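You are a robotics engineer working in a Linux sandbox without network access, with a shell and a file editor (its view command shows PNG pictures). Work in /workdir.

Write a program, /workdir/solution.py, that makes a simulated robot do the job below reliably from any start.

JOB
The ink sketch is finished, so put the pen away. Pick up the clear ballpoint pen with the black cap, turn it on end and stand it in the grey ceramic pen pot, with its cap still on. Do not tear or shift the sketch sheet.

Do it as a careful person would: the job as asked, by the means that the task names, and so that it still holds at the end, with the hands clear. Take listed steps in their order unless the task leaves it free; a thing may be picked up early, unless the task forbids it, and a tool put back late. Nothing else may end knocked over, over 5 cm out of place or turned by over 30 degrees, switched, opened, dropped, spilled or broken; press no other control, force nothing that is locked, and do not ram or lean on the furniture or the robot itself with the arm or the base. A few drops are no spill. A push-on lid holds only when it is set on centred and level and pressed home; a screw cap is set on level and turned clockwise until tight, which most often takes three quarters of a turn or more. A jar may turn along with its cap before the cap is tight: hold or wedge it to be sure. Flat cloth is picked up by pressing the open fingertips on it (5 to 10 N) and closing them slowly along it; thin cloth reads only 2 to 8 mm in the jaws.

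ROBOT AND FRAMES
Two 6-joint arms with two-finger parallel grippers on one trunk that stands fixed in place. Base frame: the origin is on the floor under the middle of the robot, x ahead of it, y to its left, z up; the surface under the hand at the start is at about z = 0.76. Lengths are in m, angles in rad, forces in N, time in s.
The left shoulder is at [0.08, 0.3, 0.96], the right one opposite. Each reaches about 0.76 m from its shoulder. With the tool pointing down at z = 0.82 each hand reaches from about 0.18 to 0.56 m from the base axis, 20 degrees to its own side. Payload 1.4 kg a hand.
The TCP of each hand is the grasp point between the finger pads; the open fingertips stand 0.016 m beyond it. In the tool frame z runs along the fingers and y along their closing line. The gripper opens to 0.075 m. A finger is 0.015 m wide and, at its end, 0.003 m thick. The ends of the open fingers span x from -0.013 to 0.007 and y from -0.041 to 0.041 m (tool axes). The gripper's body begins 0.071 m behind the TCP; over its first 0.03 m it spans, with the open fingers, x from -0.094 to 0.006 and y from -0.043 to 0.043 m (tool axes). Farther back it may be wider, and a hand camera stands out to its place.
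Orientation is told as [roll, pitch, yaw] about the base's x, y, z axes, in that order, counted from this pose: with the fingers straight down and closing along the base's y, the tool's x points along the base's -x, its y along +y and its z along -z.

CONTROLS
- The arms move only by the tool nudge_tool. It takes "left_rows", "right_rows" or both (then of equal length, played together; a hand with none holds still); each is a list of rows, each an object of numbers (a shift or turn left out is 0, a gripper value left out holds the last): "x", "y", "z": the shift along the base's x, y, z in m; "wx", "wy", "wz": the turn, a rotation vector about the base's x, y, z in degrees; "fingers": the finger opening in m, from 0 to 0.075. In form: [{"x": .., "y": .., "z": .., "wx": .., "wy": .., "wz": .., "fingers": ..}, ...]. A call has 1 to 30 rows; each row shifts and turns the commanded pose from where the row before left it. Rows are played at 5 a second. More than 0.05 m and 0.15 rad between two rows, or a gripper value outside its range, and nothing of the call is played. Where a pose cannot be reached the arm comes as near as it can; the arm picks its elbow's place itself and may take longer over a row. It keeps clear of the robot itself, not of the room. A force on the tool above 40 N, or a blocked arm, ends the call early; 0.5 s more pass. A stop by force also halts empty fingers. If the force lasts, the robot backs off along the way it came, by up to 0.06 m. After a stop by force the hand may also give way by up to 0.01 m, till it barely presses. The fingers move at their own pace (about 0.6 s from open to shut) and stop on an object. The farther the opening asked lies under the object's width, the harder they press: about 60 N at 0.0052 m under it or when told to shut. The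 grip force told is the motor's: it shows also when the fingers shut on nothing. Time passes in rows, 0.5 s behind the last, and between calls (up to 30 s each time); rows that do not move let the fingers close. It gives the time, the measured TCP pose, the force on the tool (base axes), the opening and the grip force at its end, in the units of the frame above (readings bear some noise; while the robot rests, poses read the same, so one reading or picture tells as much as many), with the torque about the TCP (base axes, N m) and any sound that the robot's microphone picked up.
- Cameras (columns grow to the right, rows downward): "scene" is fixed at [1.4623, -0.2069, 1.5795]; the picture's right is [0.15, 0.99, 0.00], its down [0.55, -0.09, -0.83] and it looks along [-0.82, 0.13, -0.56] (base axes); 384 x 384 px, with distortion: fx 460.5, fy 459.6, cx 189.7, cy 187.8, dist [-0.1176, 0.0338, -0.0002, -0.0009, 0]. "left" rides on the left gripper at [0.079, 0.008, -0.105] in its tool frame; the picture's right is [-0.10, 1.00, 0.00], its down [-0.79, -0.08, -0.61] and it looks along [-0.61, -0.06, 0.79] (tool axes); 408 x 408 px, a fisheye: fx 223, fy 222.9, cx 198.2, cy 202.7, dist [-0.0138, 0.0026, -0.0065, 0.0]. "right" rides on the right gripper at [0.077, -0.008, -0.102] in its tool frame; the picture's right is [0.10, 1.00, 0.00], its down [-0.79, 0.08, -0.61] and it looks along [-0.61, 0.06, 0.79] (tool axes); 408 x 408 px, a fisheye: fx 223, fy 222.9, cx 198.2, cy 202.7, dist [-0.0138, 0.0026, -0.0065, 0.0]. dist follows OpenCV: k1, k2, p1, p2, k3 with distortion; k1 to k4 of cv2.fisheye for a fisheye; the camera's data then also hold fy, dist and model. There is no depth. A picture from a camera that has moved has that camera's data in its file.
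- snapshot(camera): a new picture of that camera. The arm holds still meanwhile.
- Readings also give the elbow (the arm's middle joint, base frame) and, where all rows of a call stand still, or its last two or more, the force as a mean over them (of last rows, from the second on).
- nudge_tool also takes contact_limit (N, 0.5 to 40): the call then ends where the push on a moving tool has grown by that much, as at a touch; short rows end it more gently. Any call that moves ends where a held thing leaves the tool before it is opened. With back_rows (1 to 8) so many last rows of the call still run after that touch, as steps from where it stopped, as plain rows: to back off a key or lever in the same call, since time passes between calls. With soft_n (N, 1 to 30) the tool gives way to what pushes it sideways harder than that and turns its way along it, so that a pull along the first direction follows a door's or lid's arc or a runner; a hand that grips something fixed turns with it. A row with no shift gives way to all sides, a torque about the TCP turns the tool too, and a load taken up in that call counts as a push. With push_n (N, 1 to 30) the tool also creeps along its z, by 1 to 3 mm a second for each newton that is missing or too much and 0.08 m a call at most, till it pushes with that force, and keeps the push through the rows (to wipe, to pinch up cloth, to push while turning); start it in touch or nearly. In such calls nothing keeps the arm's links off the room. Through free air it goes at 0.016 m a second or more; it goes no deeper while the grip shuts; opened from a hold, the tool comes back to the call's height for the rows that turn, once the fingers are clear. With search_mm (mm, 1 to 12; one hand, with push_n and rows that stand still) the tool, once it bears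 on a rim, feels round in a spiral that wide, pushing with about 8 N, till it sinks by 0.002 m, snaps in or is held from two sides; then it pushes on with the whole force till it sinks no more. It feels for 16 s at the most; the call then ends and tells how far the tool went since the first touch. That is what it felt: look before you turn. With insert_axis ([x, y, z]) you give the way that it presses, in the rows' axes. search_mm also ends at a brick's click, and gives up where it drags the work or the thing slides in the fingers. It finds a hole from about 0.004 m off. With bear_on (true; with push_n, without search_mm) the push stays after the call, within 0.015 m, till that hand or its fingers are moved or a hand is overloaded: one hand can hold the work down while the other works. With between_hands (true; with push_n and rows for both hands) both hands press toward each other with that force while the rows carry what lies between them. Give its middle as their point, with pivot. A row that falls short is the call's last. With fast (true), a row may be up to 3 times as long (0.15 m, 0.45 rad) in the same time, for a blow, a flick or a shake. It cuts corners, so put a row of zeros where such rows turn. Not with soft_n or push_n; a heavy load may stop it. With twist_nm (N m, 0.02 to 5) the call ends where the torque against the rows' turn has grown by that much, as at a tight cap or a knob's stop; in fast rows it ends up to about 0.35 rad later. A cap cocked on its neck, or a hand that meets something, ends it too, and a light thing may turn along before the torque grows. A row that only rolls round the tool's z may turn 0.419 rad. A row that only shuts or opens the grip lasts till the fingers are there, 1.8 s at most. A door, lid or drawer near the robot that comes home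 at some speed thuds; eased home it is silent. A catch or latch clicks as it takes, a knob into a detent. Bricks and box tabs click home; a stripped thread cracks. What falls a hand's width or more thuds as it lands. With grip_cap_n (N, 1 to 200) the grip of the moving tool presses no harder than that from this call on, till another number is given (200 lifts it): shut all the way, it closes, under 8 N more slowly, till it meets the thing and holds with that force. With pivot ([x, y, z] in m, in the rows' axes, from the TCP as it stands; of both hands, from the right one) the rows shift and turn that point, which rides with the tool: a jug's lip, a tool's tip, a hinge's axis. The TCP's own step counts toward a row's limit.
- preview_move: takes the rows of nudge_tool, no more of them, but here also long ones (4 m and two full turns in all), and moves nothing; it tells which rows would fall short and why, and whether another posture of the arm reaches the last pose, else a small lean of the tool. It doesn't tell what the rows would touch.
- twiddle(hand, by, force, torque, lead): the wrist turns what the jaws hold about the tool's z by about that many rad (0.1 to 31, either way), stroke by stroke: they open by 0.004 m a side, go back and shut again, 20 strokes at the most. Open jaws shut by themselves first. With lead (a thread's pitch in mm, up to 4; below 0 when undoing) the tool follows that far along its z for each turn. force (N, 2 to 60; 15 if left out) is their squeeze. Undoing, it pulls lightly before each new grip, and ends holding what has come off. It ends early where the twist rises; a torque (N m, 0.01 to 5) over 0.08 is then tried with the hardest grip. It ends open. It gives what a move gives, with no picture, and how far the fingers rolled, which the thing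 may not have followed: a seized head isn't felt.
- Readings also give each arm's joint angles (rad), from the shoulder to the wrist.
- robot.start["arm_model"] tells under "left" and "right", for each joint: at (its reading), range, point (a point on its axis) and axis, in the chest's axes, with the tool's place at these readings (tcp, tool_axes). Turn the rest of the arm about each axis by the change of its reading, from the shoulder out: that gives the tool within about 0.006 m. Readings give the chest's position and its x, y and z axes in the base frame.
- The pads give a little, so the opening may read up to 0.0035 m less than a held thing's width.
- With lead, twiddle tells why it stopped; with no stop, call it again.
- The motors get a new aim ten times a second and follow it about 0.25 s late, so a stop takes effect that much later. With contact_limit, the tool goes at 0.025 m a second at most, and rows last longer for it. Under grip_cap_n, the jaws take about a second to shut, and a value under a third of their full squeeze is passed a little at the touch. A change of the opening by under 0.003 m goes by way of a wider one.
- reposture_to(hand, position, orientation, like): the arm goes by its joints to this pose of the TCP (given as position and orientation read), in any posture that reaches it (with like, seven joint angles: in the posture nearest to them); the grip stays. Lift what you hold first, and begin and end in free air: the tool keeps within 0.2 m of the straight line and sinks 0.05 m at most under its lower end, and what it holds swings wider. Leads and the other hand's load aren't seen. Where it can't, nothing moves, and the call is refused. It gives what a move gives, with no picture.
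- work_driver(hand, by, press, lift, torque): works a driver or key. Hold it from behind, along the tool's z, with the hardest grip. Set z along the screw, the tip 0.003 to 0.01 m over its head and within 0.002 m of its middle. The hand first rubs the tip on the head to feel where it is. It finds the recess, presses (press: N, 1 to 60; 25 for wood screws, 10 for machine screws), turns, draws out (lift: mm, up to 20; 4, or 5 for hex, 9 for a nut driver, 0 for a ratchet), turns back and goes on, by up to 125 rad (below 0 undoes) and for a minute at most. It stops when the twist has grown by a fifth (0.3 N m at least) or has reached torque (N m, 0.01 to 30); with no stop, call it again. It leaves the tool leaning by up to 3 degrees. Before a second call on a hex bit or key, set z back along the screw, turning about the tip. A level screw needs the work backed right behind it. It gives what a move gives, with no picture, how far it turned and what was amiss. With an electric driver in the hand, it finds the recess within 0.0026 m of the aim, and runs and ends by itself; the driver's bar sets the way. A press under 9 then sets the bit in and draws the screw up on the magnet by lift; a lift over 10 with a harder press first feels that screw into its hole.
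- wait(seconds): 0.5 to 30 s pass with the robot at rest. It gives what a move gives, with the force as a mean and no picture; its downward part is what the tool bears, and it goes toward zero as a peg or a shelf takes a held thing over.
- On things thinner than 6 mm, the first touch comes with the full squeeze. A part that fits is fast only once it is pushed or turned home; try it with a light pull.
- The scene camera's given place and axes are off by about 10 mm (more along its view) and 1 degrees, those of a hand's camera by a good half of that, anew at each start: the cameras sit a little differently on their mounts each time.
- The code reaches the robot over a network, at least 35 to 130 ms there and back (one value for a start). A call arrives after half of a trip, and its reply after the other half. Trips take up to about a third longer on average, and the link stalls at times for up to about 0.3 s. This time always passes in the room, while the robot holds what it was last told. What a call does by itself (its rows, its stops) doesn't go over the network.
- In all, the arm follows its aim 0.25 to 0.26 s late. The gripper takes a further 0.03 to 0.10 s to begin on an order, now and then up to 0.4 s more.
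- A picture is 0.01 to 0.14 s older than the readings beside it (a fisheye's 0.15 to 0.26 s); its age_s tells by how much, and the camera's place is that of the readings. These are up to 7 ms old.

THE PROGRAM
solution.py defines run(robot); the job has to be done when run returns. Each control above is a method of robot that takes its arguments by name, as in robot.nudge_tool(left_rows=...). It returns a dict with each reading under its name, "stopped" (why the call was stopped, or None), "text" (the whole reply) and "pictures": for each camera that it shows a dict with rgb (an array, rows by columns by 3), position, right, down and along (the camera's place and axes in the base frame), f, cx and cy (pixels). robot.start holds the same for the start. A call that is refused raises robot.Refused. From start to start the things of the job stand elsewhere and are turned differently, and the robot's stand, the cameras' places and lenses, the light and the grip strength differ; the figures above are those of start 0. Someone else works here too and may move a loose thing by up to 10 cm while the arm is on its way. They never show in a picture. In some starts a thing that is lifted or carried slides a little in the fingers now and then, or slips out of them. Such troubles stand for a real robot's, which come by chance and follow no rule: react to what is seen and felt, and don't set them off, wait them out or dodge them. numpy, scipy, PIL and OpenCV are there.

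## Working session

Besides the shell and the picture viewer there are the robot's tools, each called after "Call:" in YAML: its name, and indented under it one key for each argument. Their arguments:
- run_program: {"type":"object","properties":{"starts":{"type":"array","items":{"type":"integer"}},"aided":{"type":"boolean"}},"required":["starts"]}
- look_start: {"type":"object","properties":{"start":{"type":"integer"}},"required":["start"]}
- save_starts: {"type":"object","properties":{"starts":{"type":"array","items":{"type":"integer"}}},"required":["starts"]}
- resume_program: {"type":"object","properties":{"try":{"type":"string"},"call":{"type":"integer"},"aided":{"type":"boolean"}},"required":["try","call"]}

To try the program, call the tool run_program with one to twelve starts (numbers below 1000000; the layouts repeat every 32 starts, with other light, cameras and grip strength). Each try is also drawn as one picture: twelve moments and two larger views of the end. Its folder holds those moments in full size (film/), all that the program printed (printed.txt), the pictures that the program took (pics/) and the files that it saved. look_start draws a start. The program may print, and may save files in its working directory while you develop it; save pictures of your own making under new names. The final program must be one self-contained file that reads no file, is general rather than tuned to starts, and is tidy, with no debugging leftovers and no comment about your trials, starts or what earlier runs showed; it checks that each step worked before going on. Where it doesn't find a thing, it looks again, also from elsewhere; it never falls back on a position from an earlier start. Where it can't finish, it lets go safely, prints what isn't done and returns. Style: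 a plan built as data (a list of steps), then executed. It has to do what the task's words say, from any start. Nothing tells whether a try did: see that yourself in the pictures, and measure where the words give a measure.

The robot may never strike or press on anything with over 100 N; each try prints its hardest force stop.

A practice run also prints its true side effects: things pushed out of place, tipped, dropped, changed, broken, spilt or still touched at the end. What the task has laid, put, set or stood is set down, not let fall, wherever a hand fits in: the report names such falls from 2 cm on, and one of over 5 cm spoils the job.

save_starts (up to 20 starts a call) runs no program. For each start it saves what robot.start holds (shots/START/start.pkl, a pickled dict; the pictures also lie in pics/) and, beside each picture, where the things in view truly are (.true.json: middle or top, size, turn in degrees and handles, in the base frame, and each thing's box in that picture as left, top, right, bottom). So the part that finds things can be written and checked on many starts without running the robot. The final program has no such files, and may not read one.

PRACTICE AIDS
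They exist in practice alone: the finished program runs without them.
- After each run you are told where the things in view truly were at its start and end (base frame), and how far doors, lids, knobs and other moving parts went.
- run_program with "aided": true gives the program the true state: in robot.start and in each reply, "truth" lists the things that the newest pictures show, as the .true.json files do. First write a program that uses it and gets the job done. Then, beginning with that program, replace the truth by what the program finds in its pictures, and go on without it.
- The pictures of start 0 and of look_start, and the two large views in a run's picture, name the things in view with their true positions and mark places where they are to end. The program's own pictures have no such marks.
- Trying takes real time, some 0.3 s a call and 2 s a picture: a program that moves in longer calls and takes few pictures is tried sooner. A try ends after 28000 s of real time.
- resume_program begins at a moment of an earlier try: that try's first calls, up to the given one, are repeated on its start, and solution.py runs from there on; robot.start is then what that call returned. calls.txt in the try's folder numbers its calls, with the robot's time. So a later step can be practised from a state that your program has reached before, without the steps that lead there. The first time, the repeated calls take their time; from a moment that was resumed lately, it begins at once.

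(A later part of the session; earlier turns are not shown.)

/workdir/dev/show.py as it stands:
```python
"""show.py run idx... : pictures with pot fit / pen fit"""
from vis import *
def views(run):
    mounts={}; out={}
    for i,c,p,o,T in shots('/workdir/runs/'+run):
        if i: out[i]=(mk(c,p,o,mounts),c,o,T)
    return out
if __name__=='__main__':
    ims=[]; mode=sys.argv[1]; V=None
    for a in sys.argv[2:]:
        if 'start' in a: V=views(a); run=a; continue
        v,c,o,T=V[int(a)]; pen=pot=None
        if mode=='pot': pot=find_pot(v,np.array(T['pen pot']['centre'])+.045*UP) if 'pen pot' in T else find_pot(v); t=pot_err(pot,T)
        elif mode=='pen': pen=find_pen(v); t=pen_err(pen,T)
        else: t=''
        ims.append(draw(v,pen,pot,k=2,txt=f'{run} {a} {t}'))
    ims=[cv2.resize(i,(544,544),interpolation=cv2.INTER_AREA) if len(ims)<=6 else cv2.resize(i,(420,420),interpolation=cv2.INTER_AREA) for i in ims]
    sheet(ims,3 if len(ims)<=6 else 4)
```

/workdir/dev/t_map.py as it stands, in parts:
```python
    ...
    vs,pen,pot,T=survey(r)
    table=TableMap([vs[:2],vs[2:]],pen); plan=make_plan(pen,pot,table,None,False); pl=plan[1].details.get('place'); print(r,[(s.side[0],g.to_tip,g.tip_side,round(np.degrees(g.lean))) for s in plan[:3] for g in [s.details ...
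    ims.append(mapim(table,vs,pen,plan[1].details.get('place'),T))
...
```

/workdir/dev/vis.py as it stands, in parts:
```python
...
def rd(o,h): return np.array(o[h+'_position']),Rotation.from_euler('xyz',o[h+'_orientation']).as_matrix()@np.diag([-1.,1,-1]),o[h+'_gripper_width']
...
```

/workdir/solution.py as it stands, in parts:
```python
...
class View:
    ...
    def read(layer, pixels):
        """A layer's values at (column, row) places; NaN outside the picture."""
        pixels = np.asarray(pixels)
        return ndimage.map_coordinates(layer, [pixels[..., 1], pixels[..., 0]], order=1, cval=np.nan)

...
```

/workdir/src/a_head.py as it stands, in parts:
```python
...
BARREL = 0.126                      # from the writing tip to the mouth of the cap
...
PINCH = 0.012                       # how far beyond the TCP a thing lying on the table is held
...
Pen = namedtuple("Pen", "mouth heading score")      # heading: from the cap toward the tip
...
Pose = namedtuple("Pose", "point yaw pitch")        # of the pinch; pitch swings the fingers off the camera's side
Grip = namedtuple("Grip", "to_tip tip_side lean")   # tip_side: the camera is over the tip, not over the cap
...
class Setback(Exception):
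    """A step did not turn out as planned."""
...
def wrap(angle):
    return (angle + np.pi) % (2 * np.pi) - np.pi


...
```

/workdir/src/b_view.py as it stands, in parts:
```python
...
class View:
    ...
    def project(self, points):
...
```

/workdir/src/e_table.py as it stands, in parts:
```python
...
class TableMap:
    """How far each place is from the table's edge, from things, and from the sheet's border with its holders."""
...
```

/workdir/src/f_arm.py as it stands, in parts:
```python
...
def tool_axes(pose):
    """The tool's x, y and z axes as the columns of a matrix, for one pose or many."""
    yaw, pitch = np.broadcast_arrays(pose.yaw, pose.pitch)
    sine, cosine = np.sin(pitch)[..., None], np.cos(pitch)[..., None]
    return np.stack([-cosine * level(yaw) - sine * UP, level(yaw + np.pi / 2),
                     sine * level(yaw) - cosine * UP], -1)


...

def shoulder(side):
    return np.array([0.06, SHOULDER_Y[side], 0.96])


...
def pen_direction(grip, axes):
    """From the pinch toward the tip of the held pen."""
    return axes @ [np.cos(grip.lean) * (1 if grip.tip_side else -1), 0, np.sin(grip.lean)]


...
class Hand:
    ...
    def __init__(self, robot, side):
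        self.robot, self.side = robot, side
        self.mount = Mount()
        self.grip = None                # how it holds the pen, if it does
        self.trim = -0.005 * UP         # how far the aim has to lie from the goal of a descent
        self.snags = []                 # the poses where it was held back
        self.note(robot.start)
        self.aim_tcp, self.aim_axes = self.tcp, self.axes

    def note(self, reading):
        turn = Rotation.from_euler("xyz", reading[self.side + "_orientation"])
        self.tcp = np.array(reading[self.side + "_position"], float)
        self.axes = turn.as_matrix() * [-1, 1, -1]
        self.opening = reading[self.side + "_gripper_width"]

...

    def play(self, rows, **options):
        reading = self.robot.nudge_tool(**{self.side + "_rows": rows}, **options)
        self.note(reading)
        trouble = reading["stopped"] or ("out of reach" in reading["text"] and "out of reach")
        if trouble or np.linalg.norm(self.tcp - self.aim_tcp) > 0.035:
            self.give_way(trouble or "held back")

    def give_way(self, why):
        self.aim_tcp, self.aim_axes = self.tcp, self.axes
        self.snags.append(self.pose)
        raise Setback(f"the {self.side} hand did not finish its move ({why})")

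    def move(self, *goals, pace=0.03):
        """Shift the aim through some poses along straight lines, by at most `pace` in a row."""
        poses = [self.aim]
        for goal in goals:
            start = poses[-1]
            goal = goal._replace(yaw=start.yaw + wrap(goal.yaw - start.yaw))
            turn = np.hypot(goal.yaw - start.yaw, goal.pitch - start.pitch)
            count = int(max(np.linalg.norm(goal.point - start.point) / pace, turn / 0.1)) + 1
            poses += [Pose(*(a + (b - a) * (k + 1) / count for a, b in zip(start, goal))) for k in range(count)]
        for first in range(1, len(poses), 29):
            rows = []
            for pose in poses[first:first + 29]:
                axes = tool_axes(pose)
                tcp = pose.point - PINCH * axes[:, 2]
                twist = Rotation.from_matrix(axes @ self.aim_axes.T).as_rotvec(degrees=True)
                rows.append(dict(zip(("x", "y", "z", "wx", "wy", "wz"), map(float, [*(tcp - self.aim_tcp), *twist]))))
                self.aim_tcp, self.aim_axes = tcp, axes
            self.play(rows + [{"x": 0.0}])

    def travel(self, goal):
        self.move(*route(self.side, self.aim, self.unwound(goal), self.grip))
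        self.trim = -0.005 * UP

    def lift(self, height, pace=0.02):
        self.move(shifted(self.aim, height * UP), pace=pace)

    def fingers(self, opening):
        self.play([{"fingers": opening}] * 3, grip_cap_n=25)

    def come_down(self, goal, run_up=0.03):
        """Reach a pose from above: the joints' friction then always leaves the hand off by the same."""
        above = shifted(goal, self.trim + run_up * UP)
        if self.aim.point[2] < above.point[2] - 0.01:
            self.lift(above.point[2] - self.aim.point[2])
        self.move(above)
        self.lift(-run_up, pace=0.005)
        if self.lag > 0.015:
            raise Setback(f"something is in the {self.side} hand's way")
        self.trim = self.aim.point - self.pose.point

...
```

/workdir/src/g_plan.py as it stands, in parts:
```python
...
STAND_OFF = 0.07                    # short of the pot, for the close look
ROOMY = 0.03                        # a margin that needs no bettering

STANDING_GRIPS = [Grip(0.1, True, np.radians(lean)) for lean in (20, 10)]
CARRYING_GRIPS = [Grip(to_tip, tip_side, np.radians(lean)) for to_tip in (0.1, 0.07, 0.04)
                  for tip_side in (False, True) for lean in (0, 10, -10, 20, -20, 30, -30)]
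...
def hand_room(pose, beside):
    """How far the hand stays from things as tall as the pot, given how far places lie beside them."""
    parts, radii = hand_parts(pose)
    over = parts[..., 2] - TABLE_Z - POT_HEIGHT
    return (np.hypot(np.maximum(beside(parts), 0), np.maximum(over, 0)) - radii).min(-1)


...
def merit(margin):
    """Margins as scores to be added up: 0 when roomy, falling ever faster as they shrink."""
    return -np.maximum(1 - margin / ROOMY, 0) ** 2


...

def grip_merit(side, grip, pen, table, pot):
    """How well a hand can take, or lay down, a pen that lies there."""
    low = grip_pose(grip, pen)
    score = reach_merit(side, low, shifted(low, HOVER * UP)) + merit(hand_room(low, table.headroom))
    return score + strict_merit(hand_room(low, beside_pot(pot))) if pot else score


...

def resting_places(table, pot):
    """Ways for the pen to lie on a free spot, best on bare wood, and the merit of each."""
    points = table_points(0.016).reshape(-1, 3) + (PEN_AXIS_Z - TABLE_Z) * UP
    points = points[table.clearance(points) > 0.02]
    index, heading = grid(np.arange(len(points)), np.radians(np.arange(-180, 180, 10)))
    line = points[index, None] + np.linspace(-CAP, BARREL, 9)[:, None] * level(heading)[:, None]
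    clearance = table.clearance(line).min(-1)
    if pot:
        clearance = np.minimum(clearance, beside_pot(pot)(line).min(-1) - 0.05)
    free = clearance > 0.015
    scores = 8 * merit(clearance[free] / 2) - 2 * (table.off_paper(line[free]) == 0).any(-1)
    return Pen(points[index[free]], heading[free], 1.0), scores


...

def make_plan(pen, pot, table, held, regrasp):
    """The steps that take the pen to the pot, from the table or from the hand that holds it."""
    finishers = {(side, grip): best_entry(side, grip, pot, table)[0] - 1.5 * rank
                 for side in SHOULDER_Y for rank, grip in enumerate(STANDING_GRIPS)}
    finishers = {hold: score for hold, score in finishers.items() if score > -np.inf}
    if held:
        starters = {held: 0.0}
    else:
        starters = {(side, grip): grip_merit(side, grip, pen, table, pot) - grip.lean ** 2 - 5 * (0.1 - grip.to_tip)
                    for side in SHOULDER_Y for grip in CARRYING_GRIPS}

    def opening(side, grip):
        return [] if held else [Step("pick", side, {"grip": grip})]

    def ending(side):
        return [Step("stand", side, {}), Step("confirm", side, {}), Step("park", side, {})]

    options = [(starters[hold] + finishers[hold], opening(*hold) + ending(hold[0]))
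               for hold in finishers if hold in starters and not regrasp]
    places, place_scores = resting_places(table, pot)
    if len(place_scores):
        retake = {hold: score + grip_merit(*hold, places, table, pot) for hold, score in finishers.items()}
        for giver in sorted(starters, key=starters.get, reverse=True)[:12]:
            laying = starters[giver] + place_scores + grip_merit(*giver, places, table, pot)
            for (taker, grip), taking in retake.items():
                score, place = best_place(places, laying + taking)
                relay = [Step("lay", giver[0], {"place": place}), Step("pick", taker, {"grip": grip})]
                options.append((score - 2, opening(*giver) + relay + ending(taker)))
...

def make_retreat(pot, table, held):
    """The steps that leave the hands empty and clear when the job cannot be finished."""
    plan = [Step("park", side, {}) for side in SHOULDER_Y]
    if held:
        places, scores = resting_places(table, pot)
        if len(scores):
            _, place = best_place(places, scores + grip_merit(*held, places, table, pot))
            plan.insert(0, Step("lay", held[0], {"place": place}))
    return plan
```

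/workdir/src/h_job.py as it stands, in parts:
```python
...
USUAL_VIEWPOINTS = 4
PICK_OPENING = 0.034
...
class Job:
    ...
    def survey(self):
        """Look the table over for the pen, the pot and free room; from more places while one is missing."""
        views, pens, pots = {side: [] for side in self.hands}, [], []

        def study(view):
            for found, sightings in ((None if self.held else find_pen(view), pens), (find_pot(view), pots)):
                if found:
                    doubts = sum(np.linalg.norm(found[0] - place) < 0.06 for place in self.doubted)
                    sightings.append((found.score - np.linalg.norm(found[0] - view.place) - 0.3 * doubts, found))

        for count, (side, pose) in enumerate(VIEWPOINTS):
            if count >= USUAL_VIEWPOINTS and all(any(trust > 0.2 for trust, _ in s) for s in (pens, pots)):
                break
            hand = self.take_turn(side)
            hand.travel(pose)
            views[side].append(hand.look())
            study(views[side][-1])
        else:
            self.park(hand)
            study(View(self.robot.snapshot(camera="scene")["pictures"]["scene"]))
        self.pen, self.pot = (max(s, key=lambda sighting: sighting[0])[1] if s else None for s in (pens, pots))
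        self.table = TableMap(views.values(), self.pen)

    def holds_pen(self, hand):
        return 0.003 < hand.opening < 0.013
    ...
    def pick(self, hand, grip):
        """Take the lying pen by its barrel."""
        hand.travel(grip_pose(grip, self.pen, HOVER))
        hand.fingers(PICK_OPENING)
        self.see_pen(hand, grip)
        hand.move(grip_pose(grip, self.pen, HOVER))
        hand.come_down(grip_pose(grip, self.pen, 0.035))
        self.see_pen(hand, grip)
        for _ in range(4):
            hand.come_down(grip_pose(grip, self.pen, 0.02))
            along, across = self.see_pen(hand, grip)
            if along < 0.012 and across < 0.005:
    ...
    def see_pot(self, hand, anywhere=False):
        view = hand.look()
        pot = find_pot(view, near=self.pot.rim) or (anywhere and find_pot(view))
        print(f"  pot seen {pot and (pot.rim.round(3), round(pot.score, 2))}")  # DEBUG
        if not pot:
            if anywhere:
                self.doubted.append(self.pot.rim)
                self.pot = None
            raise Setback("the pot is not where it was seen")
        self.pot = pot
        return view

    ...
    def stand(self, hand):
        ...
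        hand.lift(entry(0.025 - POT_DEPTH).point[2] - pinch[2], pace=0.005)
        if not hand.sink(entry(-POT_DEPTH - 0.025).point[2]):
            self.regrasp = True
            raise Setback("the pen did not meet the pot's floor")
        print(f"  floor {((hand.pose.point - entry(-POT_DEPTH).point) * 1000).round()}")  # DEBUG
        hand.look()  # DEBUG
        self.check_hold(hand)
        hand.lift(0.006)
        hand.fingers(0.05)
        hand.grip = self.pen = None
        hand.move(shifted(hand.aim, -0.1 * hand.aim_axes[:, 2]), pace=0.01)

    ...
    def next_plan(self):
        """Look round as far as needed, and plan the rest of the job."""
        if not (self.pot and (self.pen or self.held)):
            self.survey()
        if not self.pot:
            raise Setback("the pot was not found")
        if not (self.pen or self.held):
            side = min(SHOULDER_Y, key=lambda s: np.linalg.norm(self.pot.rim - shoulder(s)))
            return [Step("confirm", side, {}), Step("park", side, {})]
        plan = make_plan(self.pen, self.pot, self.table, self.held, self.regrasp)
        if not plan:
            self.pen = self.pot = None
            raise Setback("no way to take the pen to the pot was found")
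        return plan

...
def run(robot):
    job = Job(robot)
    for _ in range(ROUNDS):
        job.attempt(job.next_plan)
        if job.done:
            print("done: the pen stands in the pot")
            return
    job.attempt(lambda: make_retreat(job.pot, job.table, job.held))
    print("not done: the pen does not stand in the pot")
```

View /workdir/dev/h.png

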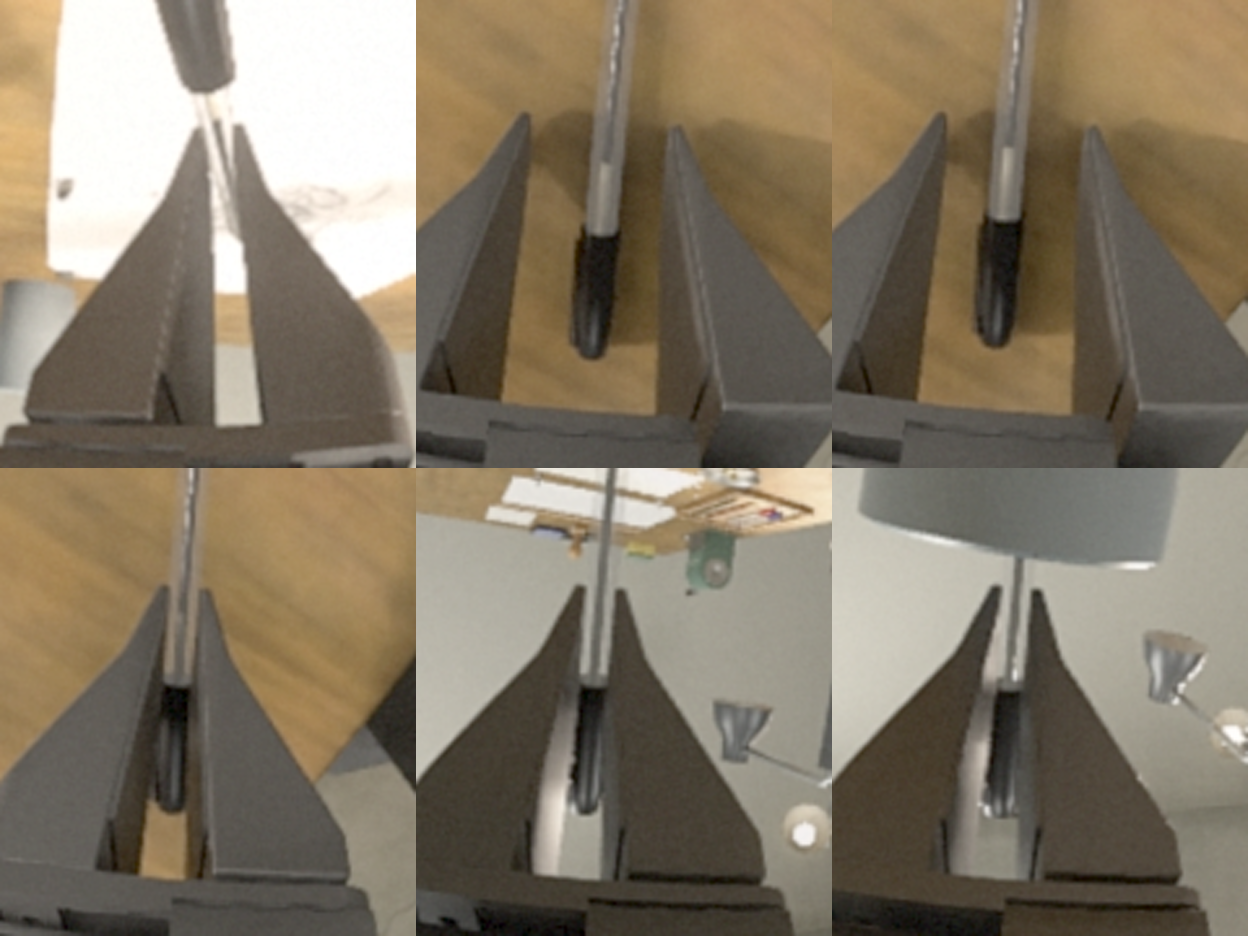

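```bash
cd /workdir/dev; python - <<'E'
import pickle,glob,numpy as np
for f in sorted(glob.glob('/workdir/runs/01[12]*/log.pkl')):
    L=pickle.load(open(f,'rb')); out=[]
    for i,(n,k,o) in enumerate(L):
        for h in('left','right'):
            r=k.get(h+'_rows')
            if r and r[0].get('fingers')==0:
                a=o; b=L[i+1][2]; c=L[i+3][2] if 'left_position' in L[i+3][2] else b
                T={t['name']:t for t in L[i-1][2]['truth']}; T2={t['name']:t for t in L[i+2][2]['truth']}
                out.append(f"{h[0]}{i} grip {a[h+'_grip_force']:.0f}/{b[h+'_grip_force']:.0f}/{c[h+'_grip_force']:.0f} w {a[h+'_gripper_width']*1e3:.1f} Fz {a[h+'_force'][2]:.1f} yaw {T['ballpoint pen']['yaw']:.0f}>{T2['ballpoint pen']['yaw']:.0f} tilt {T2['ballpoint pen']['tilt']}")
    print(f.split('/')[-2],' | '.join(out[:2]))
E
cat /workdir/runs/012_start14/calls.txt | sed -n '99,103p' | cut -c1-250
```

```text
011_start10 l44 grip 46/46/45 w 6.4 Fz 2.0 yaw -51>-14 tilt 88 | r102 grip 48/47/47 w 6.4 Fz 1.8 yaw -48>32 tilt 90
011_start11 l43 grip 46/46/45 w 6.4 Fz 1.8 yaw -51>-33 tilt 88 | r102 grip 47/47/48 w 6.6 Fz 1.5 yaw -59>30 tilt 90
011_start12 l46 grip 44/44/44 w 6.5 Fz 1.3 yaw -53>-67 tilt 88 | r103 grip 44/44/44 w 6.5 Fz 1.4 yaw -49>46 tilt 90
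011_start7 l43 grip 50/50/50 w 6.4 Fz 2.7 yaw -55>-23 tilt 88 | r104 grip 48/48/48 w 6.4 Fz 1.7 yaw 60>-150 tilt 89
011_start8 l43 grip 41/41/41 w 6.4 Fz 1.6 yaw -51>-137 tilt 88 | r100 grip 42/42/42 w 6.6 Fz 1.5 yaw -52>22 tilt 90
011_start9 l43 grip 44/44/44 w 6.5 Fz 2.8 yaw -51>-54 tilt 88 | r99 grip 25/25/25 w 6.8 Fz 1.6 yaw -69>20 tilt 90
012_start13 l43 grip 47/47/47 w 6.4 Fz 1.8 yaw -57>-21 tilt 88 | r99 grip 46/46/46 w 6.7 Fz 0.9 yaw -79>21 tilt 90
012_start14 l45 grip 48/47/48 w 6.5 Fz 2.1 yaw -51>-27 tilt 88 | r100 grip 44/44/43 w 6.7 Fz 1.8 yaw -61>-178 tilt 90
012_start15 l44 grip 44/45/45 w 6.4 Fz 2.2 yaw -51>-36 tilt 88 | r100 grip 43/43/43 w 6.7 Fz 2.3 yaw -79>24 tilt 90
012_start16 l45 grip 48/48/48 w 6.4 Fz 1.4 yaw -54>-30 tilt 88 | r100 grip 49/49/48 w 6.7 Fz 2.6 yaw -68>23 tilt 90
012_start17 l46 grip 51/51/51 w 6.5 Fz 2.3 yaw -51>-141 tilt 88 | r103 grip 23/23/23 w 6.8 Fz 1.1 yaw -59>36 tilt 90
012_start18 l42 grip 44/44/44 w 6.4 Fz 0.8 yaw -54>-40 tilt 88 | r100 grip 44/44/44 w 6.6 Fz 0.5 yaw -71>8 tilt 90
012_start19 l46 grip 44/44/44 w 6.4 Fz 1.7 yaw -54>-85 tilt 89 | r109 grip 26/26/26 w 6.8 Fz 1.2 yaw -38>0 tilt 89
012_start20 l43 grip 25/25/25 w 6.7 Fz 1.4 yaw -6>-25 tilt 88
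012_start3 l44 grip 53/54/53 w 6.3 Fz 2.3 yaw -54>-27 tilt 88 | r100 grip 51/51/52 w 6.5 Fz 2.1 yaw -58>31 tilt 90
012_start7 l43 grip 50/50/50 w 6.4 Fz 1.4 yaw -51>-76 tilt 88 | r99 grip 25/25/24 w 7.0 Fz 0.8 yaw -83>-170 tilt 90
99 131.8 s snapshot
100 134.2 s nudge_tool
101 136.2 s nudge_tool
102 136.3 s snapshot
103 142.9 s nudge_tool
```

```bash
cd /workdir; cat > dev/x2.py <<'E'
import numpy as np
H='right'
def rep(tag,o):
    T={t['name']:t for t in o.get('truth',[])}
    s=' '.join(f"{T[n]['centre']} y{T[n]['yaw']:.0f} t{T[n]['tilt']} {T[n]['foot_top_z']}" for n in('ballpoint pen','pen cap') if n in T)
    print(tag,o[H+'_position'],'w',o[H+'_gripper_width'],'g',o[H+'_grip_force'],'F',o[H+'_force'],'HEARD '+o['heard'] if o.get('heard') else '',s)
def run(robot):
    go=lambda rows,**k: robot.nudge_tool(**{H+'_rows':rows},**k)
    rep('close',go([{'fingers':0.0}]*3,grip_cap_n=25))
    rep('wait',robot.wait(seconds=2))
    for k in range(8): rep('up',go([{'z':0.003},{'x':0}]))
E
cp dev/x2.py solution.py
```

```text
(no output)
```

Call:
resume_program:
  try: "012_start14"
  call: 99
  aided: true

```text
start 14: the program ran to its end; ended at 144 s after 10 calls; force stops 0; side effects: pen is still touched; pen/cap is still touched; picture: runs/013_start14/film.png
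truly, at the start (base frame, m): ballpoint pen middle [0.562, 0.091, 0.765], turned -51.0 degrees; pen pot middle [0.492, -0.267, 0.805], turned 98.0 degrees; model stand middle [0.569, 0.589, 0.43], turned 0.0 degrees; curtain ring middle [0.395, 0.385, 0.839], slid to -0.0 (shut 0.0, open -0.094); curtain ring middle [0.353, 0.385, 0.839], slid to -0.0 (shut 0.0, open -0.056); curtain ring middle [0.455, 0.385, 0.839], slid to 0.0 (shut 0.0, open -0.15); curtain ring middle [0.31, 0.385, 0.839], slid to -0.0 (shut 0.0, open -0.017); wing nut middle [0.383, -0.17, 0.816], turned 0.0 degrees; washer middle [0.383, -0.17, 0.804], turned 0.0 degrees; washer middle [0.383, -0.17, 0.802], turned 0.0 degrees; hex lock nut middle [0.383, -0.17, 0.797], turned 0.0 degrees; curtain ring middle [0.535, 0.385, 0.839], slid to 0.0 (shut 0.0, open -0.226); block magnet middle [0.514, -0.187, 0.763], turned 24.0 degrees; pen cap middle [0.534, 0.157, 0.766], turned -50.0 degrees; block magnet middle [0.51, 0.14, 0.763], turned 3.0 degrees; curtain ring middle [0.618, 0.385, 0.839], slid to 0.0 (shut 0.0, open -0.305)
truly, at the end (base frame, m): ballpoint pen middle [0.428, -0.05, 0.772], turned 35.0 degrees; pen pot middle [0.492, -0.267, 0.805], turned 98.0 degrees; model stand middle [0.569, 0.589, 0.43], turned 0.0 degrees; pen cap middle [0.392, 0.014, 0.772], turned 88.0 degrees; block magnet middle [0.508, -0.019, 0.763], turned 76.0 degrees; hex lock nut middle [0.383, -0.17, 0.797], turned 0.0 degrees; washer middle [0.383, -0.17, 0.802], turned 0.0 degrees; washer middle [0.383, -0.17, 0.804], turned 0.0 degrees; wing nut middle [0.383, -0.17, 0.816], turned 0.0 degrees; curtain ring middle [0.31, 0.385, 0.839], slid to -0.0 (shut 0.0, open -0.017); curtain ring middle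 [0.353, 0.385, 0.839], slid to -0.0 (shut 0.0, open -0.056); block magnet middle [0.51, 0.139, 0.763], turned 3.0 degrees; curtain ring middle [0.395, 0.385, 0.839], slid to -0.0 (shut 0.0, open -0.094); block magnet middle [0.514, -0.187, 0.763], turned 24.0 degrees; sketch sheet middle [0.625, -0.025, 0.76], its own corners [[0.511, -0.2, 0.76], [0.75, -0.2, 0.76], [0.75, 0.15, 0.76], [0.5, 0.15, 0.76]], 100% lying open; curtain ring middle [0.455, 0.385, 0.839], slid to 0.0 (shut 0.0, open -0.15)
truly, parts that move: curtain ring slides from 0 (shut) to -94 (open) mm: -0 at the start, -0 to -0 on the way, -0 at the end; curtain ring slides from 0 (shut) to -56 (open) mm: -0 at the start, -0 to -0 on the way, -0 at the end; curtain ring slides from 0 (shut) to -150 (open) mm: 0 at the start, 0 to 0 on the way, 0 at the end; curtain ring slides from 0 (shut) to -17 (open) mm: -0 at the start, -0 to -0 on the way, -0 at the end; curtain ring slides from 0 (shut) to -226 (open) mm: 0 at the start, 0 to 0 on the way, 0 at the end; curtain ring slides from 0 (shut) to -305 (open) mm: 0 at the start, 0 to 0 on the way, 0 at the end; curtain ring slides from 0 (shut) to -379 (open) mm: 0 at the start, 0 to 0 on the way, 0 at the end
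close [0.4101, -0.0091, 0.7836] w 0.0067 g 43.7 F [-0.4, -0.3, 1.3]  [0.434, -0.044, 0.765] y-121 t89 [0.76, 0.769] [0.398, 0.018, 0.765] y-133 t89 [0.76, 0.771]
wait [0.4102, -0.0092, 0.7837] w 0.0065 g 42.5 F [-0.6, -1.0, 1.9] HEARD pop [0.433, -0.044, 0.765] y-122 t89 [0.76, 0.769] [0.398, 0.019, 0.766] y-99 t89 [0.76, 0.772]
up [0.4094, -0.01, 0.7844] w 0.0065 g 43.5 F [-1.7, -1.5, 1.0]  [0.432, -0.045, 0.765] y-120 t89 [0.761, 0.77] [0.397, 0.019, 0.766] y-176 t90 [0.76, 0.771]
up [0.4086, -0.0111, 0.7845] w 0.0065 g 42.5 F [-3.5, -5.1, 0.9]  [0.431, -0.046, 0.766] y-110 t90 [0.761, 0.77] [0.396, 0.018, 0.766] y158 t91 [0.76, 0.772]
up [0.4086, -0.011, 0.7864] w 0.0065 g 43.2 F [0.6, 0.4, 0.3]  [0.431, -0.046, 0.767] y-104 t90 [0.763, 0.772] [0.396, 0.018, 0.768] y154 t91 [0.762, 0.773]
up [0.4079, -0.0119, 0.7874] w 0.0065 g 42.9 F [-1.1, -1.8, -0.9]  [0.43, -0.047, 0.768] y-53 t90 [0.764, 0.772] [0.395, 0.017, 0.768] y128 t91 [0.762, 0.774]
up [0.407, -0.0126, 0.7879] w 0.0065 g 43.1 F [-4.7, -7.7, 0.6]  [0.43, -0.048, 0.769] y-5 t90 [0.765, 0.773] [0.395, 0.016, 0.769] y116 t91 [0.763, 0.774]
up [0.4069, -0.0134, 0.7886] w 0.0065 g 42.9 F [1.4, 0.9, -2.0]  [0.429, -0.049, 0.769] y20 t90 [0.766, 0.773] [0.394, 0.016, 0.769] y106 t91 [0.763, 0.775]
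up [0.407, -0.0137, 0.7901] w 0.0065 g 43.2 F [2.1, 1.7, -1.7]  [0.429, -0.049, 0.771] y25 t90 [0.767, 0.774] [0.394, 0.015, 0.77] y103 t91 [0.765, 0.776]
up [0.4056, -0.0148, 0.7915] w 0.0065 g 43.5 F [0.5, 0.9, -3.3]  [0.428, -0.05, 0.772] y35 t90 [0.768, 0.776] [0.392, 0.014, 0.772] y88 t91 [0.766, 0.778]
```

```bash
cd /workdir; python - <<'E'
s=open('dev/x2.py').read()
s=s.replace("    rep('close'","    rep('shift',go([{'x':0.0022,'y':-0.0039}]*2+[{'x':0}]))\n    rep('close'").replace("range(8)","range(1)").replace("'z':0.003","'z':0.03")
open('solution.py','w').write(s)
E
```

```text
(no output)
```

Call:
resume_program:
  try: "012_start14"
  call: 99
  aided: true

```text
start 14: the program ran to its end; ended at 139 s after 4 calls; force stops 0; side effects: pen is still touched; picture: runs/014_start14/film.png
truly, at the start (base frame, m): ballpoint pen middle [0.562, 0.091, 0.765], turned -51.0 degrees; pen pot middle [0.492, -0.267, 0.805], turned 98.0 degrees; model stand middle [0.569, 0.589, 0.43], turned 0.0 degrees; curtain ring middle [0.395, 0.385, 0.839], slid to -0.0 (shut 0.0, open -0.094); curtain ring middle [0.353, 0.385, 0.839], slid to -0.0 (shut 0.0, open -0.056); curtain ring middle [0.455, 0.385, 0.839], slid to 0.0 (shut 0.0, open -0.15); curtain ring middle [0.31, 0.385, 0.839], slid to -0.0 (shut 0.0, open -0.017); wing nut middle [0.383, -0.17, 0.816], turned 0.0 degrees; washer middle [0.383, -0.17, 0.804], turned 0.0 degrees; washer middle [0.383, -0.17, 0.802], turned 0.0 degrees; hex lock nut middle [0.383, -0.17, 0.797], turned 0.0 degrees; curtain ring middle [0.535, 0.385, 0.839], slid to 0.0 (shut 0.0, open -0.226); block magnet middle [0.514, -0.187, 0.763], turned 24.0 degrees; pen cap middle [0.534, 0.157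, 0.766], turned -50.0 degrees; block magnet middle [0.51, 0.14, 0.763], turned 3.0 degrees; curtain ring middle [0.618, 0.385, 0.839], slid to 0.0 (shut 0.0, open -0.305)
truly, at the end (base frame, m): ballpoint pen middle [0.427, -0.052, 0.777], turned 33.0 degrees; pen pot middle [0.492, -0.267, 0.805], turned 98.0 degrees; model stand middle [0.569, 0.589, 0.43], turned 0.0 degrees; pen cap middle [0.393, 0.011, 0.777], turned 34.0 degrees; block magnet middle [0.508, -0.019, 0.763], turned 76.0 degrees; hex lock nut middle [0.383, -0.17, 0.797], turned 0.0 degrees; washer middle [0.383, -0.17, 0.802], turned 0.0 degrees; washer middle [0.383, -0.17, 0.804], turned 0.0 degrees; wing nut middle [0.383, -0.17, 0.816], turned 0.0 degrees; curtain ring middle [0.31, 0.385, 0.839], slid to -0.0 (shut 0.0, open -0.017); curtain ring middle [0.353, 0.385, 0.839], slid to -0.0 (shut 0.0, open -0.056); block magnet middle [0.51, 0.139, 0.763], turned 3.0 degrees; curtain ring middle [0.395, 0.385, 0.839], slid to -0.0 (shut 0.0, open -0.094); block magnet middle [0.514, -0.187, 0.763], turned 24.0 degrees; sketch sheet middle [0.625, -0.025, 0.76], its own corners [[0.511, -0.2, 0.76], [0.75, -0.2, 0.76], [0.75, 0.15, 0.76], [0.5, 0.15, 0.76]], 100% lying open; curtain ring middle [0.455, 0.385, 0.839], slid to 0.0 (shut 0.0, open -0.15)
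truly, parts that move: curtain ring slides from 0 (shut) to -94 (open) mm: -0 at the start, -0 to -0 on the way, -0 at the end; curtain ring slides from 0 (shut) to -56 (open) mm: -0 at the start, -0 to -0 on the way, -0 at the end; curtain ring slides from 0 (shut) to -150 (open) mm: 0 at the start, 0 to 0 on the way, 0 at the end; curtain ring slides from 0 (shut) to -17 (open) mm: -0 at the start, -0 to -0 on the way, -0 at the end; curtain ring slides from 0 (shut) to -226 (open) mm: 0 at the start, 0 to 0 on the way, 0 at the end; curtain ring slides from 0 (shut) to -305 (open) mm: 0 at the start, 0 to 0 on the way, 0 at the end
shift [0.4102, -0.0127, 0.7834] w 0.0338 g 0.0 F [2.4, 6.1, 2.9]  [0.432, -0.045, 0.764] y-61 t89 [0.76, 0.769] [0.398, 0.018, 0.765] y-61 t89 [0.76, 0.771]
close [0.4129, -0.0163, 0.7834] w 0.0065 g 44.9 F [-0.6, 0.3, 1.4]  [0.432, -0.045, 0.765] y-63 t89 [0.76, 0.769] [0.398, 0.018, 0.765] y-62 t89 [0.76, 0.771]
wait [0.4129, -0.0163, 0.7834] w 0.0065 g 44.9 F [-0.3, 1.1, 1.8]  [0.432, -0.045, 0.765] y-61 t89 [0.76, 0.769] [0.398, 0.018, 0.765] y-61 t89 [0.76, 0.771]
up [0.409, -0.0229, 0.796] w 0.0065 g 44.8 F [-0.2, 0.1, -3.3]  [0.427, -0.052, 0.777] y33 t90 [0.773, 0.781] [0.393, 0.011, 0.777] y34 t90 [0.771, 0.782]
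```

```bash
cd /workdir/dev; cat > t_gap.py <<'E'
from show import *
import re
for pat in sys.argv[1:]:
  for f in sorted(glob.glob(f'/workdir/runs/{pat}*/log.pkl')):
    run=f.split('/')[-2]; V=views(run); notes=open(f'/workdir/runs/{run}/notes.txt').read()
    grips=[(int(i),float(a),b=='True',float(c)) for i,a,b,c in re.findall(r"\[(\d+)\]\s+\{'grip': Grip\(to_tip=([\d.]+), tip_side=(\w+), lean=np.float64\(([-\d.]+)",notes)]
    out=[]
    for i,(v,c,o,T) in V.items():
        if c=='scene': continue
        t,A,w=rd(o,c)
        if not 0.003<w<0.013: continue
        g=[g for g in grips if g[0]<i][-1]; g=Grip(*g[1:])
        if not g.tip_side: continue
        s=np.arange(0.005,0.06,0.0005); P=t+PINCH*A[:,2]-s[:,None]*pen_direction(g,A)
        l=np.mean([v.read(v.light,v.project(P+k*0.001*A[:,1])) for k in(-1,0,1)],0); d=l[:-6]-l[6:]
        out.append(f'{i}:{s[3+np.argmax(d)]*1e3:.0f}')
    print(run,round(np.degrees(g.lean)),*out)
E
python t_gap.py 009 011 012
```

```text
009_start0 20 97:23 100:22 103:22 107:22 125:22 140:22
009_start2 20 103:24 106:24 109:24 113:24 130:24 145:25
009_start4 20 106:23 109:23 113:23 117:23 134:23 150:23
009_start5 20 100:26 102:27 105:27 109:27 127:27 144:27
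009_start6 20 107:25 110:24 113:25 117:25 134:25 148:25
009_start7 20 106:26 109:27 111:26 115:26 119:26 136:26 152:47 279:24 281:24 283:24 286:24 290:24 306:24 326:24
011_start10 20 104:23 107:23 110:23 131:23 151:23
011_start11 20 104:23 107:23 110:23 131:23 150:22
011_start12 20 105:23 108:22 111:22 131:22 150:22
011_start7 20 106:24 109:23 112:24 133:24 153:24 172:23 175:24 234:26 236:25 239:25 258:26 279:26 298:26 301:26 360:26 362:25 365:25 385:26 407:25
011_start8 20 102:24 104:24 107:24 128:24 148:25
011_start9 20 101:24 104:23 107:23 128:23 148:23
012_start13 20 101:25 103:25 105:25 108:25 129:25 150:25
012_start14 20 102:20 104:19 107:19 126:19 143:20
012_start15 20 102:23 104:23 107:23 127:23 147:23
012_start16 20 102:23 104:23 107:23 129:23 148:22
012_start17 20 105:24 108:22 111:21 132:21 151:22
012_start18 20 102:24 105:23 108:23 128:23 149:23
012_start19 20 111:24 114:24 117:24 137:24 157:24
012_start20 -20
012_start3 20 102:22 105:21 108:21 128:21 145:20
012_start7 20 101:29 103:29 106:28 126:29 150:29
```

```bash
cd /workdir; cat > dev/sub.py <<'E'
def sub(p,*pairs):
    p='/workdir/src/'+p; s=open(p).read()
    for a,b in pairs:
        assert s.count(a)==1,(p,a,s.count(a)); s=s.replace(a,b)
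    open(p,'w').write(s)
def between(p,a,b,new):
    p='/workdir/src/'+p; s=open(p).read(); i=s.index(a); j=s.index(b,i); open(p,'w').write(s[:i]+new+s[j:])
E
cd dev; python - <<'E'
from sub import *
between('f_arm.py',"    def play(self","    def travel(",'''    def play(self, rows, **options):
        """Play some rows. Tells what went wrong, if anything did."""
        reading = self.robot.nudge_tool(**{self.side + "_rows": rows}, **options)
        self.note(reading)
        self.popped = self.popped or "pop" in str(reading.get("heard"))
        signs = [sign for sign in ("out of reach", "leant on something") if sign in reading["text"]]
        if np.linalg.norm(self.tcp - self.aim_tcp) > 0.035:
            signs.append("held back")
        if reading["stopped"] or signs:
            self.aim_tcp, self.aim_axes = self.tcp, self.axes
        return reading["stopped"] or ", ".join(signs)

    def follow(self, poses):
        """Aim at one pose after another. Tells what went wrong, if anything did."""
        for first in range(0, len(poses), 29):
            rows = []
            for pose in poses[first:first + 29]:
                axes = tool_axes(pose)
                tcp = pose.point - PINCH * axes[:, 2]
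                twist = Rotation.from_matrix(axes @ self.aim_axes.T).as_rotvec(degrees=True)
                rows.append(dict(zip(("x", "y", "z", "wx", "wy", "wz"), map(float, [*(tcp - self.aim_tcp), *twist]))))
                self.aim_tcp, self.aim_axes = tcp, axes
            trouble = self.play(rows + [{"x": 0.0}])
            if trouble:
                return trouble
        return ""

    def move(self, *goals, pace=0.03):
        """Shift the aim through some poses along straight lines; back off a little where that fails."""
        poses = waypoints(self.aim, goals, pace)
        trouble = self.follow(poses[1:])
        if trouble:
            if "held thing" not in trouble:
                self.snags.append(self.pose)
                reached = np.argmin([apart(pose, self.pose) for pose in poses[1:]])
                self.follow(waypoints(self.aim, poses[reached::-1][:4], pace)[1:])
            raise Setback(f"the {self.side} hand did not finish its move ({trouble})")

''')
sub('f_arm.py',
('''def shoulder(side):''','''def apart(first, second):
    """How unlike two poses are, in m; a radian counts as 0.1 m."""
    return np.linalg.norm(first.point - second.point, axis=-1) \\
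        + 0.1 * (np.abs(wrap(first.yaw - second.yaw)) + np.abs(first.pitch - second.pitch))


def waypoints(start, goals, pace):
    """Poses along straight lines from the start through the goals, at most `pace` apart."""
    poses = [start]
    for goal in goals:
        last = poses[-1]
        goal = goal._replace(yaw=last.yaw + wrap(goal.yaw - last.yaw))
        turn = np.hypot(goal.yaw - last.yaw, goal.pitch - last.pitch)
        count = int(max(np.linalg.norm(goal.point - last.point) / pace, turn / 0.1)) + 1
        poses += [Pose(*(a + (b - a) * (k + 1) / count for a, b in zip(last, goal))) for k in range(count)]
    return poses


def shoulder(side):'''),
("        self.snags = []                 # the poses where it was held back\n","        self.snags = []                 # the poses where it was held back\n        self.popped = False             # a cap was heard to come loose\n"),
("""        if self.lag > 0.015:
""","""        if self.lag > 0.015:
            self.snags.append(self.pose)
"""))
sub('g_plan.py',
("""STANDING_GRIPS = [Grip(0.1, True""","""CAP_GAP = 0.036                     # from the pinch to the cap, which the fingers must not wedge off

STANDING_GRIPS = [Grip(BARREL - CAP_GAP, True"""),
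("# a margin that needs no bettering\n\n","# a margin that needs no bettering\n"),
("for to_tip in (0.1, 0.07, 0.04)","for to_tip in (BARREL - CAP_GAP, 0.065, 0.04)"),
('''def grip_merit(''','''def room_merit(side, pose, table):
    """How well a pose keeps off what stands on the table, and off where the hand was held back before."""
    snagged = sum(np.maximum(1 - apart(pose, snag) / 0.2, 0) for snag in table.snags[side])
    return merit(hand_room(pose, table.headroom)) - 5 * snagged


def grip_merit('''),
("+ merit(hand_room(low, table.headroom))","+ room_merit(side, low, table)"),
("+ merit(hand_room(inside, table.headroom)) \\","+ room_merit(side, inside, table) \\"),
('''def resting_places(table, pot):
    """Ways for the pen to lie on a free spot, best on bare wood, and the merit of each."""''',
'''def resting_places(table, pot, origin):
    """Ways for the pen to lie on a free spot, and the merit of each: best on bare wood, on the way to the pot."""'''),
("""    return Pen(points[index[free]], heading[free], 1.0), scores
""","""    mouths, goal = points[index[free]], pot.rim if pot else origin
    way = np.linalg.norm(mouths - origin, axis=-1) + np.linalg.norm(mouths - goal, axis=-1)
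    return Pen(mouths, heading[free], 1.0), scores - 10 * (way - np.linalg.norm(goal - origin))
"""),
("def make_plan(pen, pot, table, held, regrasp):","def make_plan(pen, pot, table, held, regrasp):"),
("- grip.lean ** 2 - 5 * (0.1 - grip.to_tip)","- grip.lean ** 2 + 5 * grip.to_tip"),
("    places, place_scores = resting_places(table, pot)","    places, place_scores = resting_places(table, pot, pen.mouth)"),
("def make_retreat(pot, table, held):","def make_retreat(pen, pot, table, held):"),
("resting_places(table, pot)\n        if len(scores)","resting_places(table, pot, pen.mouth)\n        if len(scores)"),
)
sub('h_job.py',
("""        self.pen, self.pot = (max(s, key=lambda sighting: sighting[0])[1] if s else None for s in (pens, pots))
        self.table = TableMap(views.values(), self.pen)
""","""        pen, self.pot = (max(s, key=lambda sighting: sighting[0])[1] if s else None for s in (pens, pots))
        self.table = TableMap(views.values(), pen, {side: hand.snags for side, hand in self.hands.items()})
        self.pen = self.pen if self.held else pen
"""),
("hand.fingers(0.05)","hand.fingers(PICK_OPENING)"),
("make_retreat(job.pot,","make_retreat(job.pen, job.pot,"),
("""            self.pen = self.pot = None
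            raise Setback("no way""","""            self.pot = None
            raise Setback("no way"""),
("""            print("done: the pen stands in the pot")
""","""            loose = any(hand.popped for hand in job.hands.values())
            print("the pen stands in the pot" + ("; not done: its cap was heard to come loose" if loose else ""))
"""))
sub('h_job.py',("if count >= USUAL_VIEWPOINTS and all(any(trust > 0.2 for trust, _ in s) for s in (pens, pots)):","""sure = [any(trust > 0.2 for trust, _ in sightings) for sightings in (pens, pots)]
            if count >= USUAL_VIEWPOINTS and (sure[0] or self.held) and sure[1]:"""))
s=open('t_map.py').read().replace("TableMap([vs[:2],vs[2:]],pen)","TableMap([vs[:2],vs[2:]],pen,{'left':[],'right':[]})"); open('t_map.py','w').write(s)
E
python t_map.py 012_start20 009_start5 012_start7 012_start3 012_start14 012_start16; cp h.png m0.png;  python t_map.py 012_start13 012_start15 012_start17 012_start18 012_start19 011_start8 011_start9 011_start10 011_start11 011_start12 009_start0 009_start2 009_start4 009_start6 008_start1
```

```text
012_start20 [('l', 0.04, False, -10), ('l', 0.09, True, 20)] (array([0.368, 0.28 ]), 130, 'clear 0.059', 'reach', [0.03, 0.081])
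009_start5 [('l', 0.04, False, 0), ('l', 0.09, True, 20)] (array([0.432, 0.104]), 40, 'clear 0.057', 'reach', [0.048, 0.029])
012_start7 [('l', 0.09, False, 30), ('r', 0.09, True, 20)] (array([ 0.368, -0.024]), -80, 'clear 0.032', 'reach', [0.13, 0.053])
012_start13 [('l', 0.09, False, 20), ('r', 0.09, True, 20)] (array([ 0.368, -0.056]), -80, 'clear 0.044', 'reach', [0.07, 0.065])
012_start15 [('l', 0.09, False, 30), ('r', 0.09, True, 20)] (array([ 0.384, -0.024]), -80, 'clear 0.042', 'reach', [0.119, 0.049])
012_start17 [('l', 0.09, False, 10), ('r', 0.09, True, 20)] (array([0.352, 0.04 ]), -70, 'clear 0.039', 'reach', [0.107, 0.036])
012_start18 [('l', 0.09, False, 30), ('r', 0.09, True, 20)] (array([0.368, 0.008]), -70, 'clear 0.036', 'reach', [0.139, 0.05])
012_start19 [('l', 0.09, False, 10), ('r', 0.09, True, 20)] (array([0.288, 0.072]), -70, 'clear 0.041', 'reach', [0.073, 0.034])
011_start8 [('l', 0.09, False, 20), ('r', 0.09, True, 20)] (array([0.4  , 0.024]), -60, 'clear 0.036', 'reach', [0.103, 0.036])
011_start9 [('l', 0.09, False, 10), ('r', 0.09, True, 20)] (array([0.352, 0.008]), -70, 'clear 0.052', 'reach', [0.086, 0.054])
011_start10 [('l', 0.09, False, 20), ('r', 0.09, True, 20)] (array([0.384, 0.04 ]), -60, 'clear 0.039', 'reach', [0.125, 0.032])
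011_start11 [('l', 0.09, False, 10), ('r', 0.09, True, 20)] (array([0.352, 0.024]), -70, 'clear 0.050', 'reach', [0.098, 0.046])
011_start12 [('l', 0.09, False, 20), ('r', 0.09, True, 20)] (array([0.32 , 0.024]), -70, 'clear 0.032', 'reach', [0.1, 0.053])
009_start0 [('l', 0.09, False, 20), ('r', 0.09, True, 20)] (array([0.352, 0.024]), -70, 'clear 0.048', 'reach', [0.132, 0.046])
009_start2 [('l', 0.09, False, 30), ('r', 0.09, True, 20)] (array([0.384, 0.04 ]), -60, 'clear 0.047', 'reach', [0.148, 0.032])
009_start4 [('l', 0.09, False, 20), ('r', 0.09, True, 20)] (array([0.32 , 0.024]), -70, 'clear 0.036', 'reach', [0.1, 0.053])
009_start6 [('l', 0.09, False, 20), ('r', 0.09, True, 20)] (array([0.384, 0.04 ]), -60, 'clear 0.036', 'reach', [0.125, 0.032])
008_start1 [('l', 0.09, False, 10), ('r', 0.09, True, 20)] (array([0.288, 0.056]), -70, 'clear 0.040', 'reach', [0.073, 0.043])Traceback (most recent call last):
  File "/workdir/dev/t_map.py", line 24, in <module>
    table=TableMap([vs[:2],vs[2:]],pen,{'left':[],'right':[]}); plan=make_plan(pen,pot,table,None,False); pl=plan[1].details.get('place'); print(r,[(s.side[0],g.to_tip,g.tip_side,round(np.degrees(g.lean))) for s in plan[:3] for g in [s.details.get('grip')] if g],pl and (pl.mouth[:2],round(np.degrees(pl.heading)),'clear %.3f'%table.clearance(pl.mouth+np.linspace(-CAP,BARREL,9)[:,None]*level(pl.heading)).min(),'reach',[round(float(reach_margin(s.side,grip_pose(s.details['grip'],pl))),3) for s in (plan[0],plan[2])]))
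                                                                                                             ~~~~^^^
IndexError: list index out of range
```

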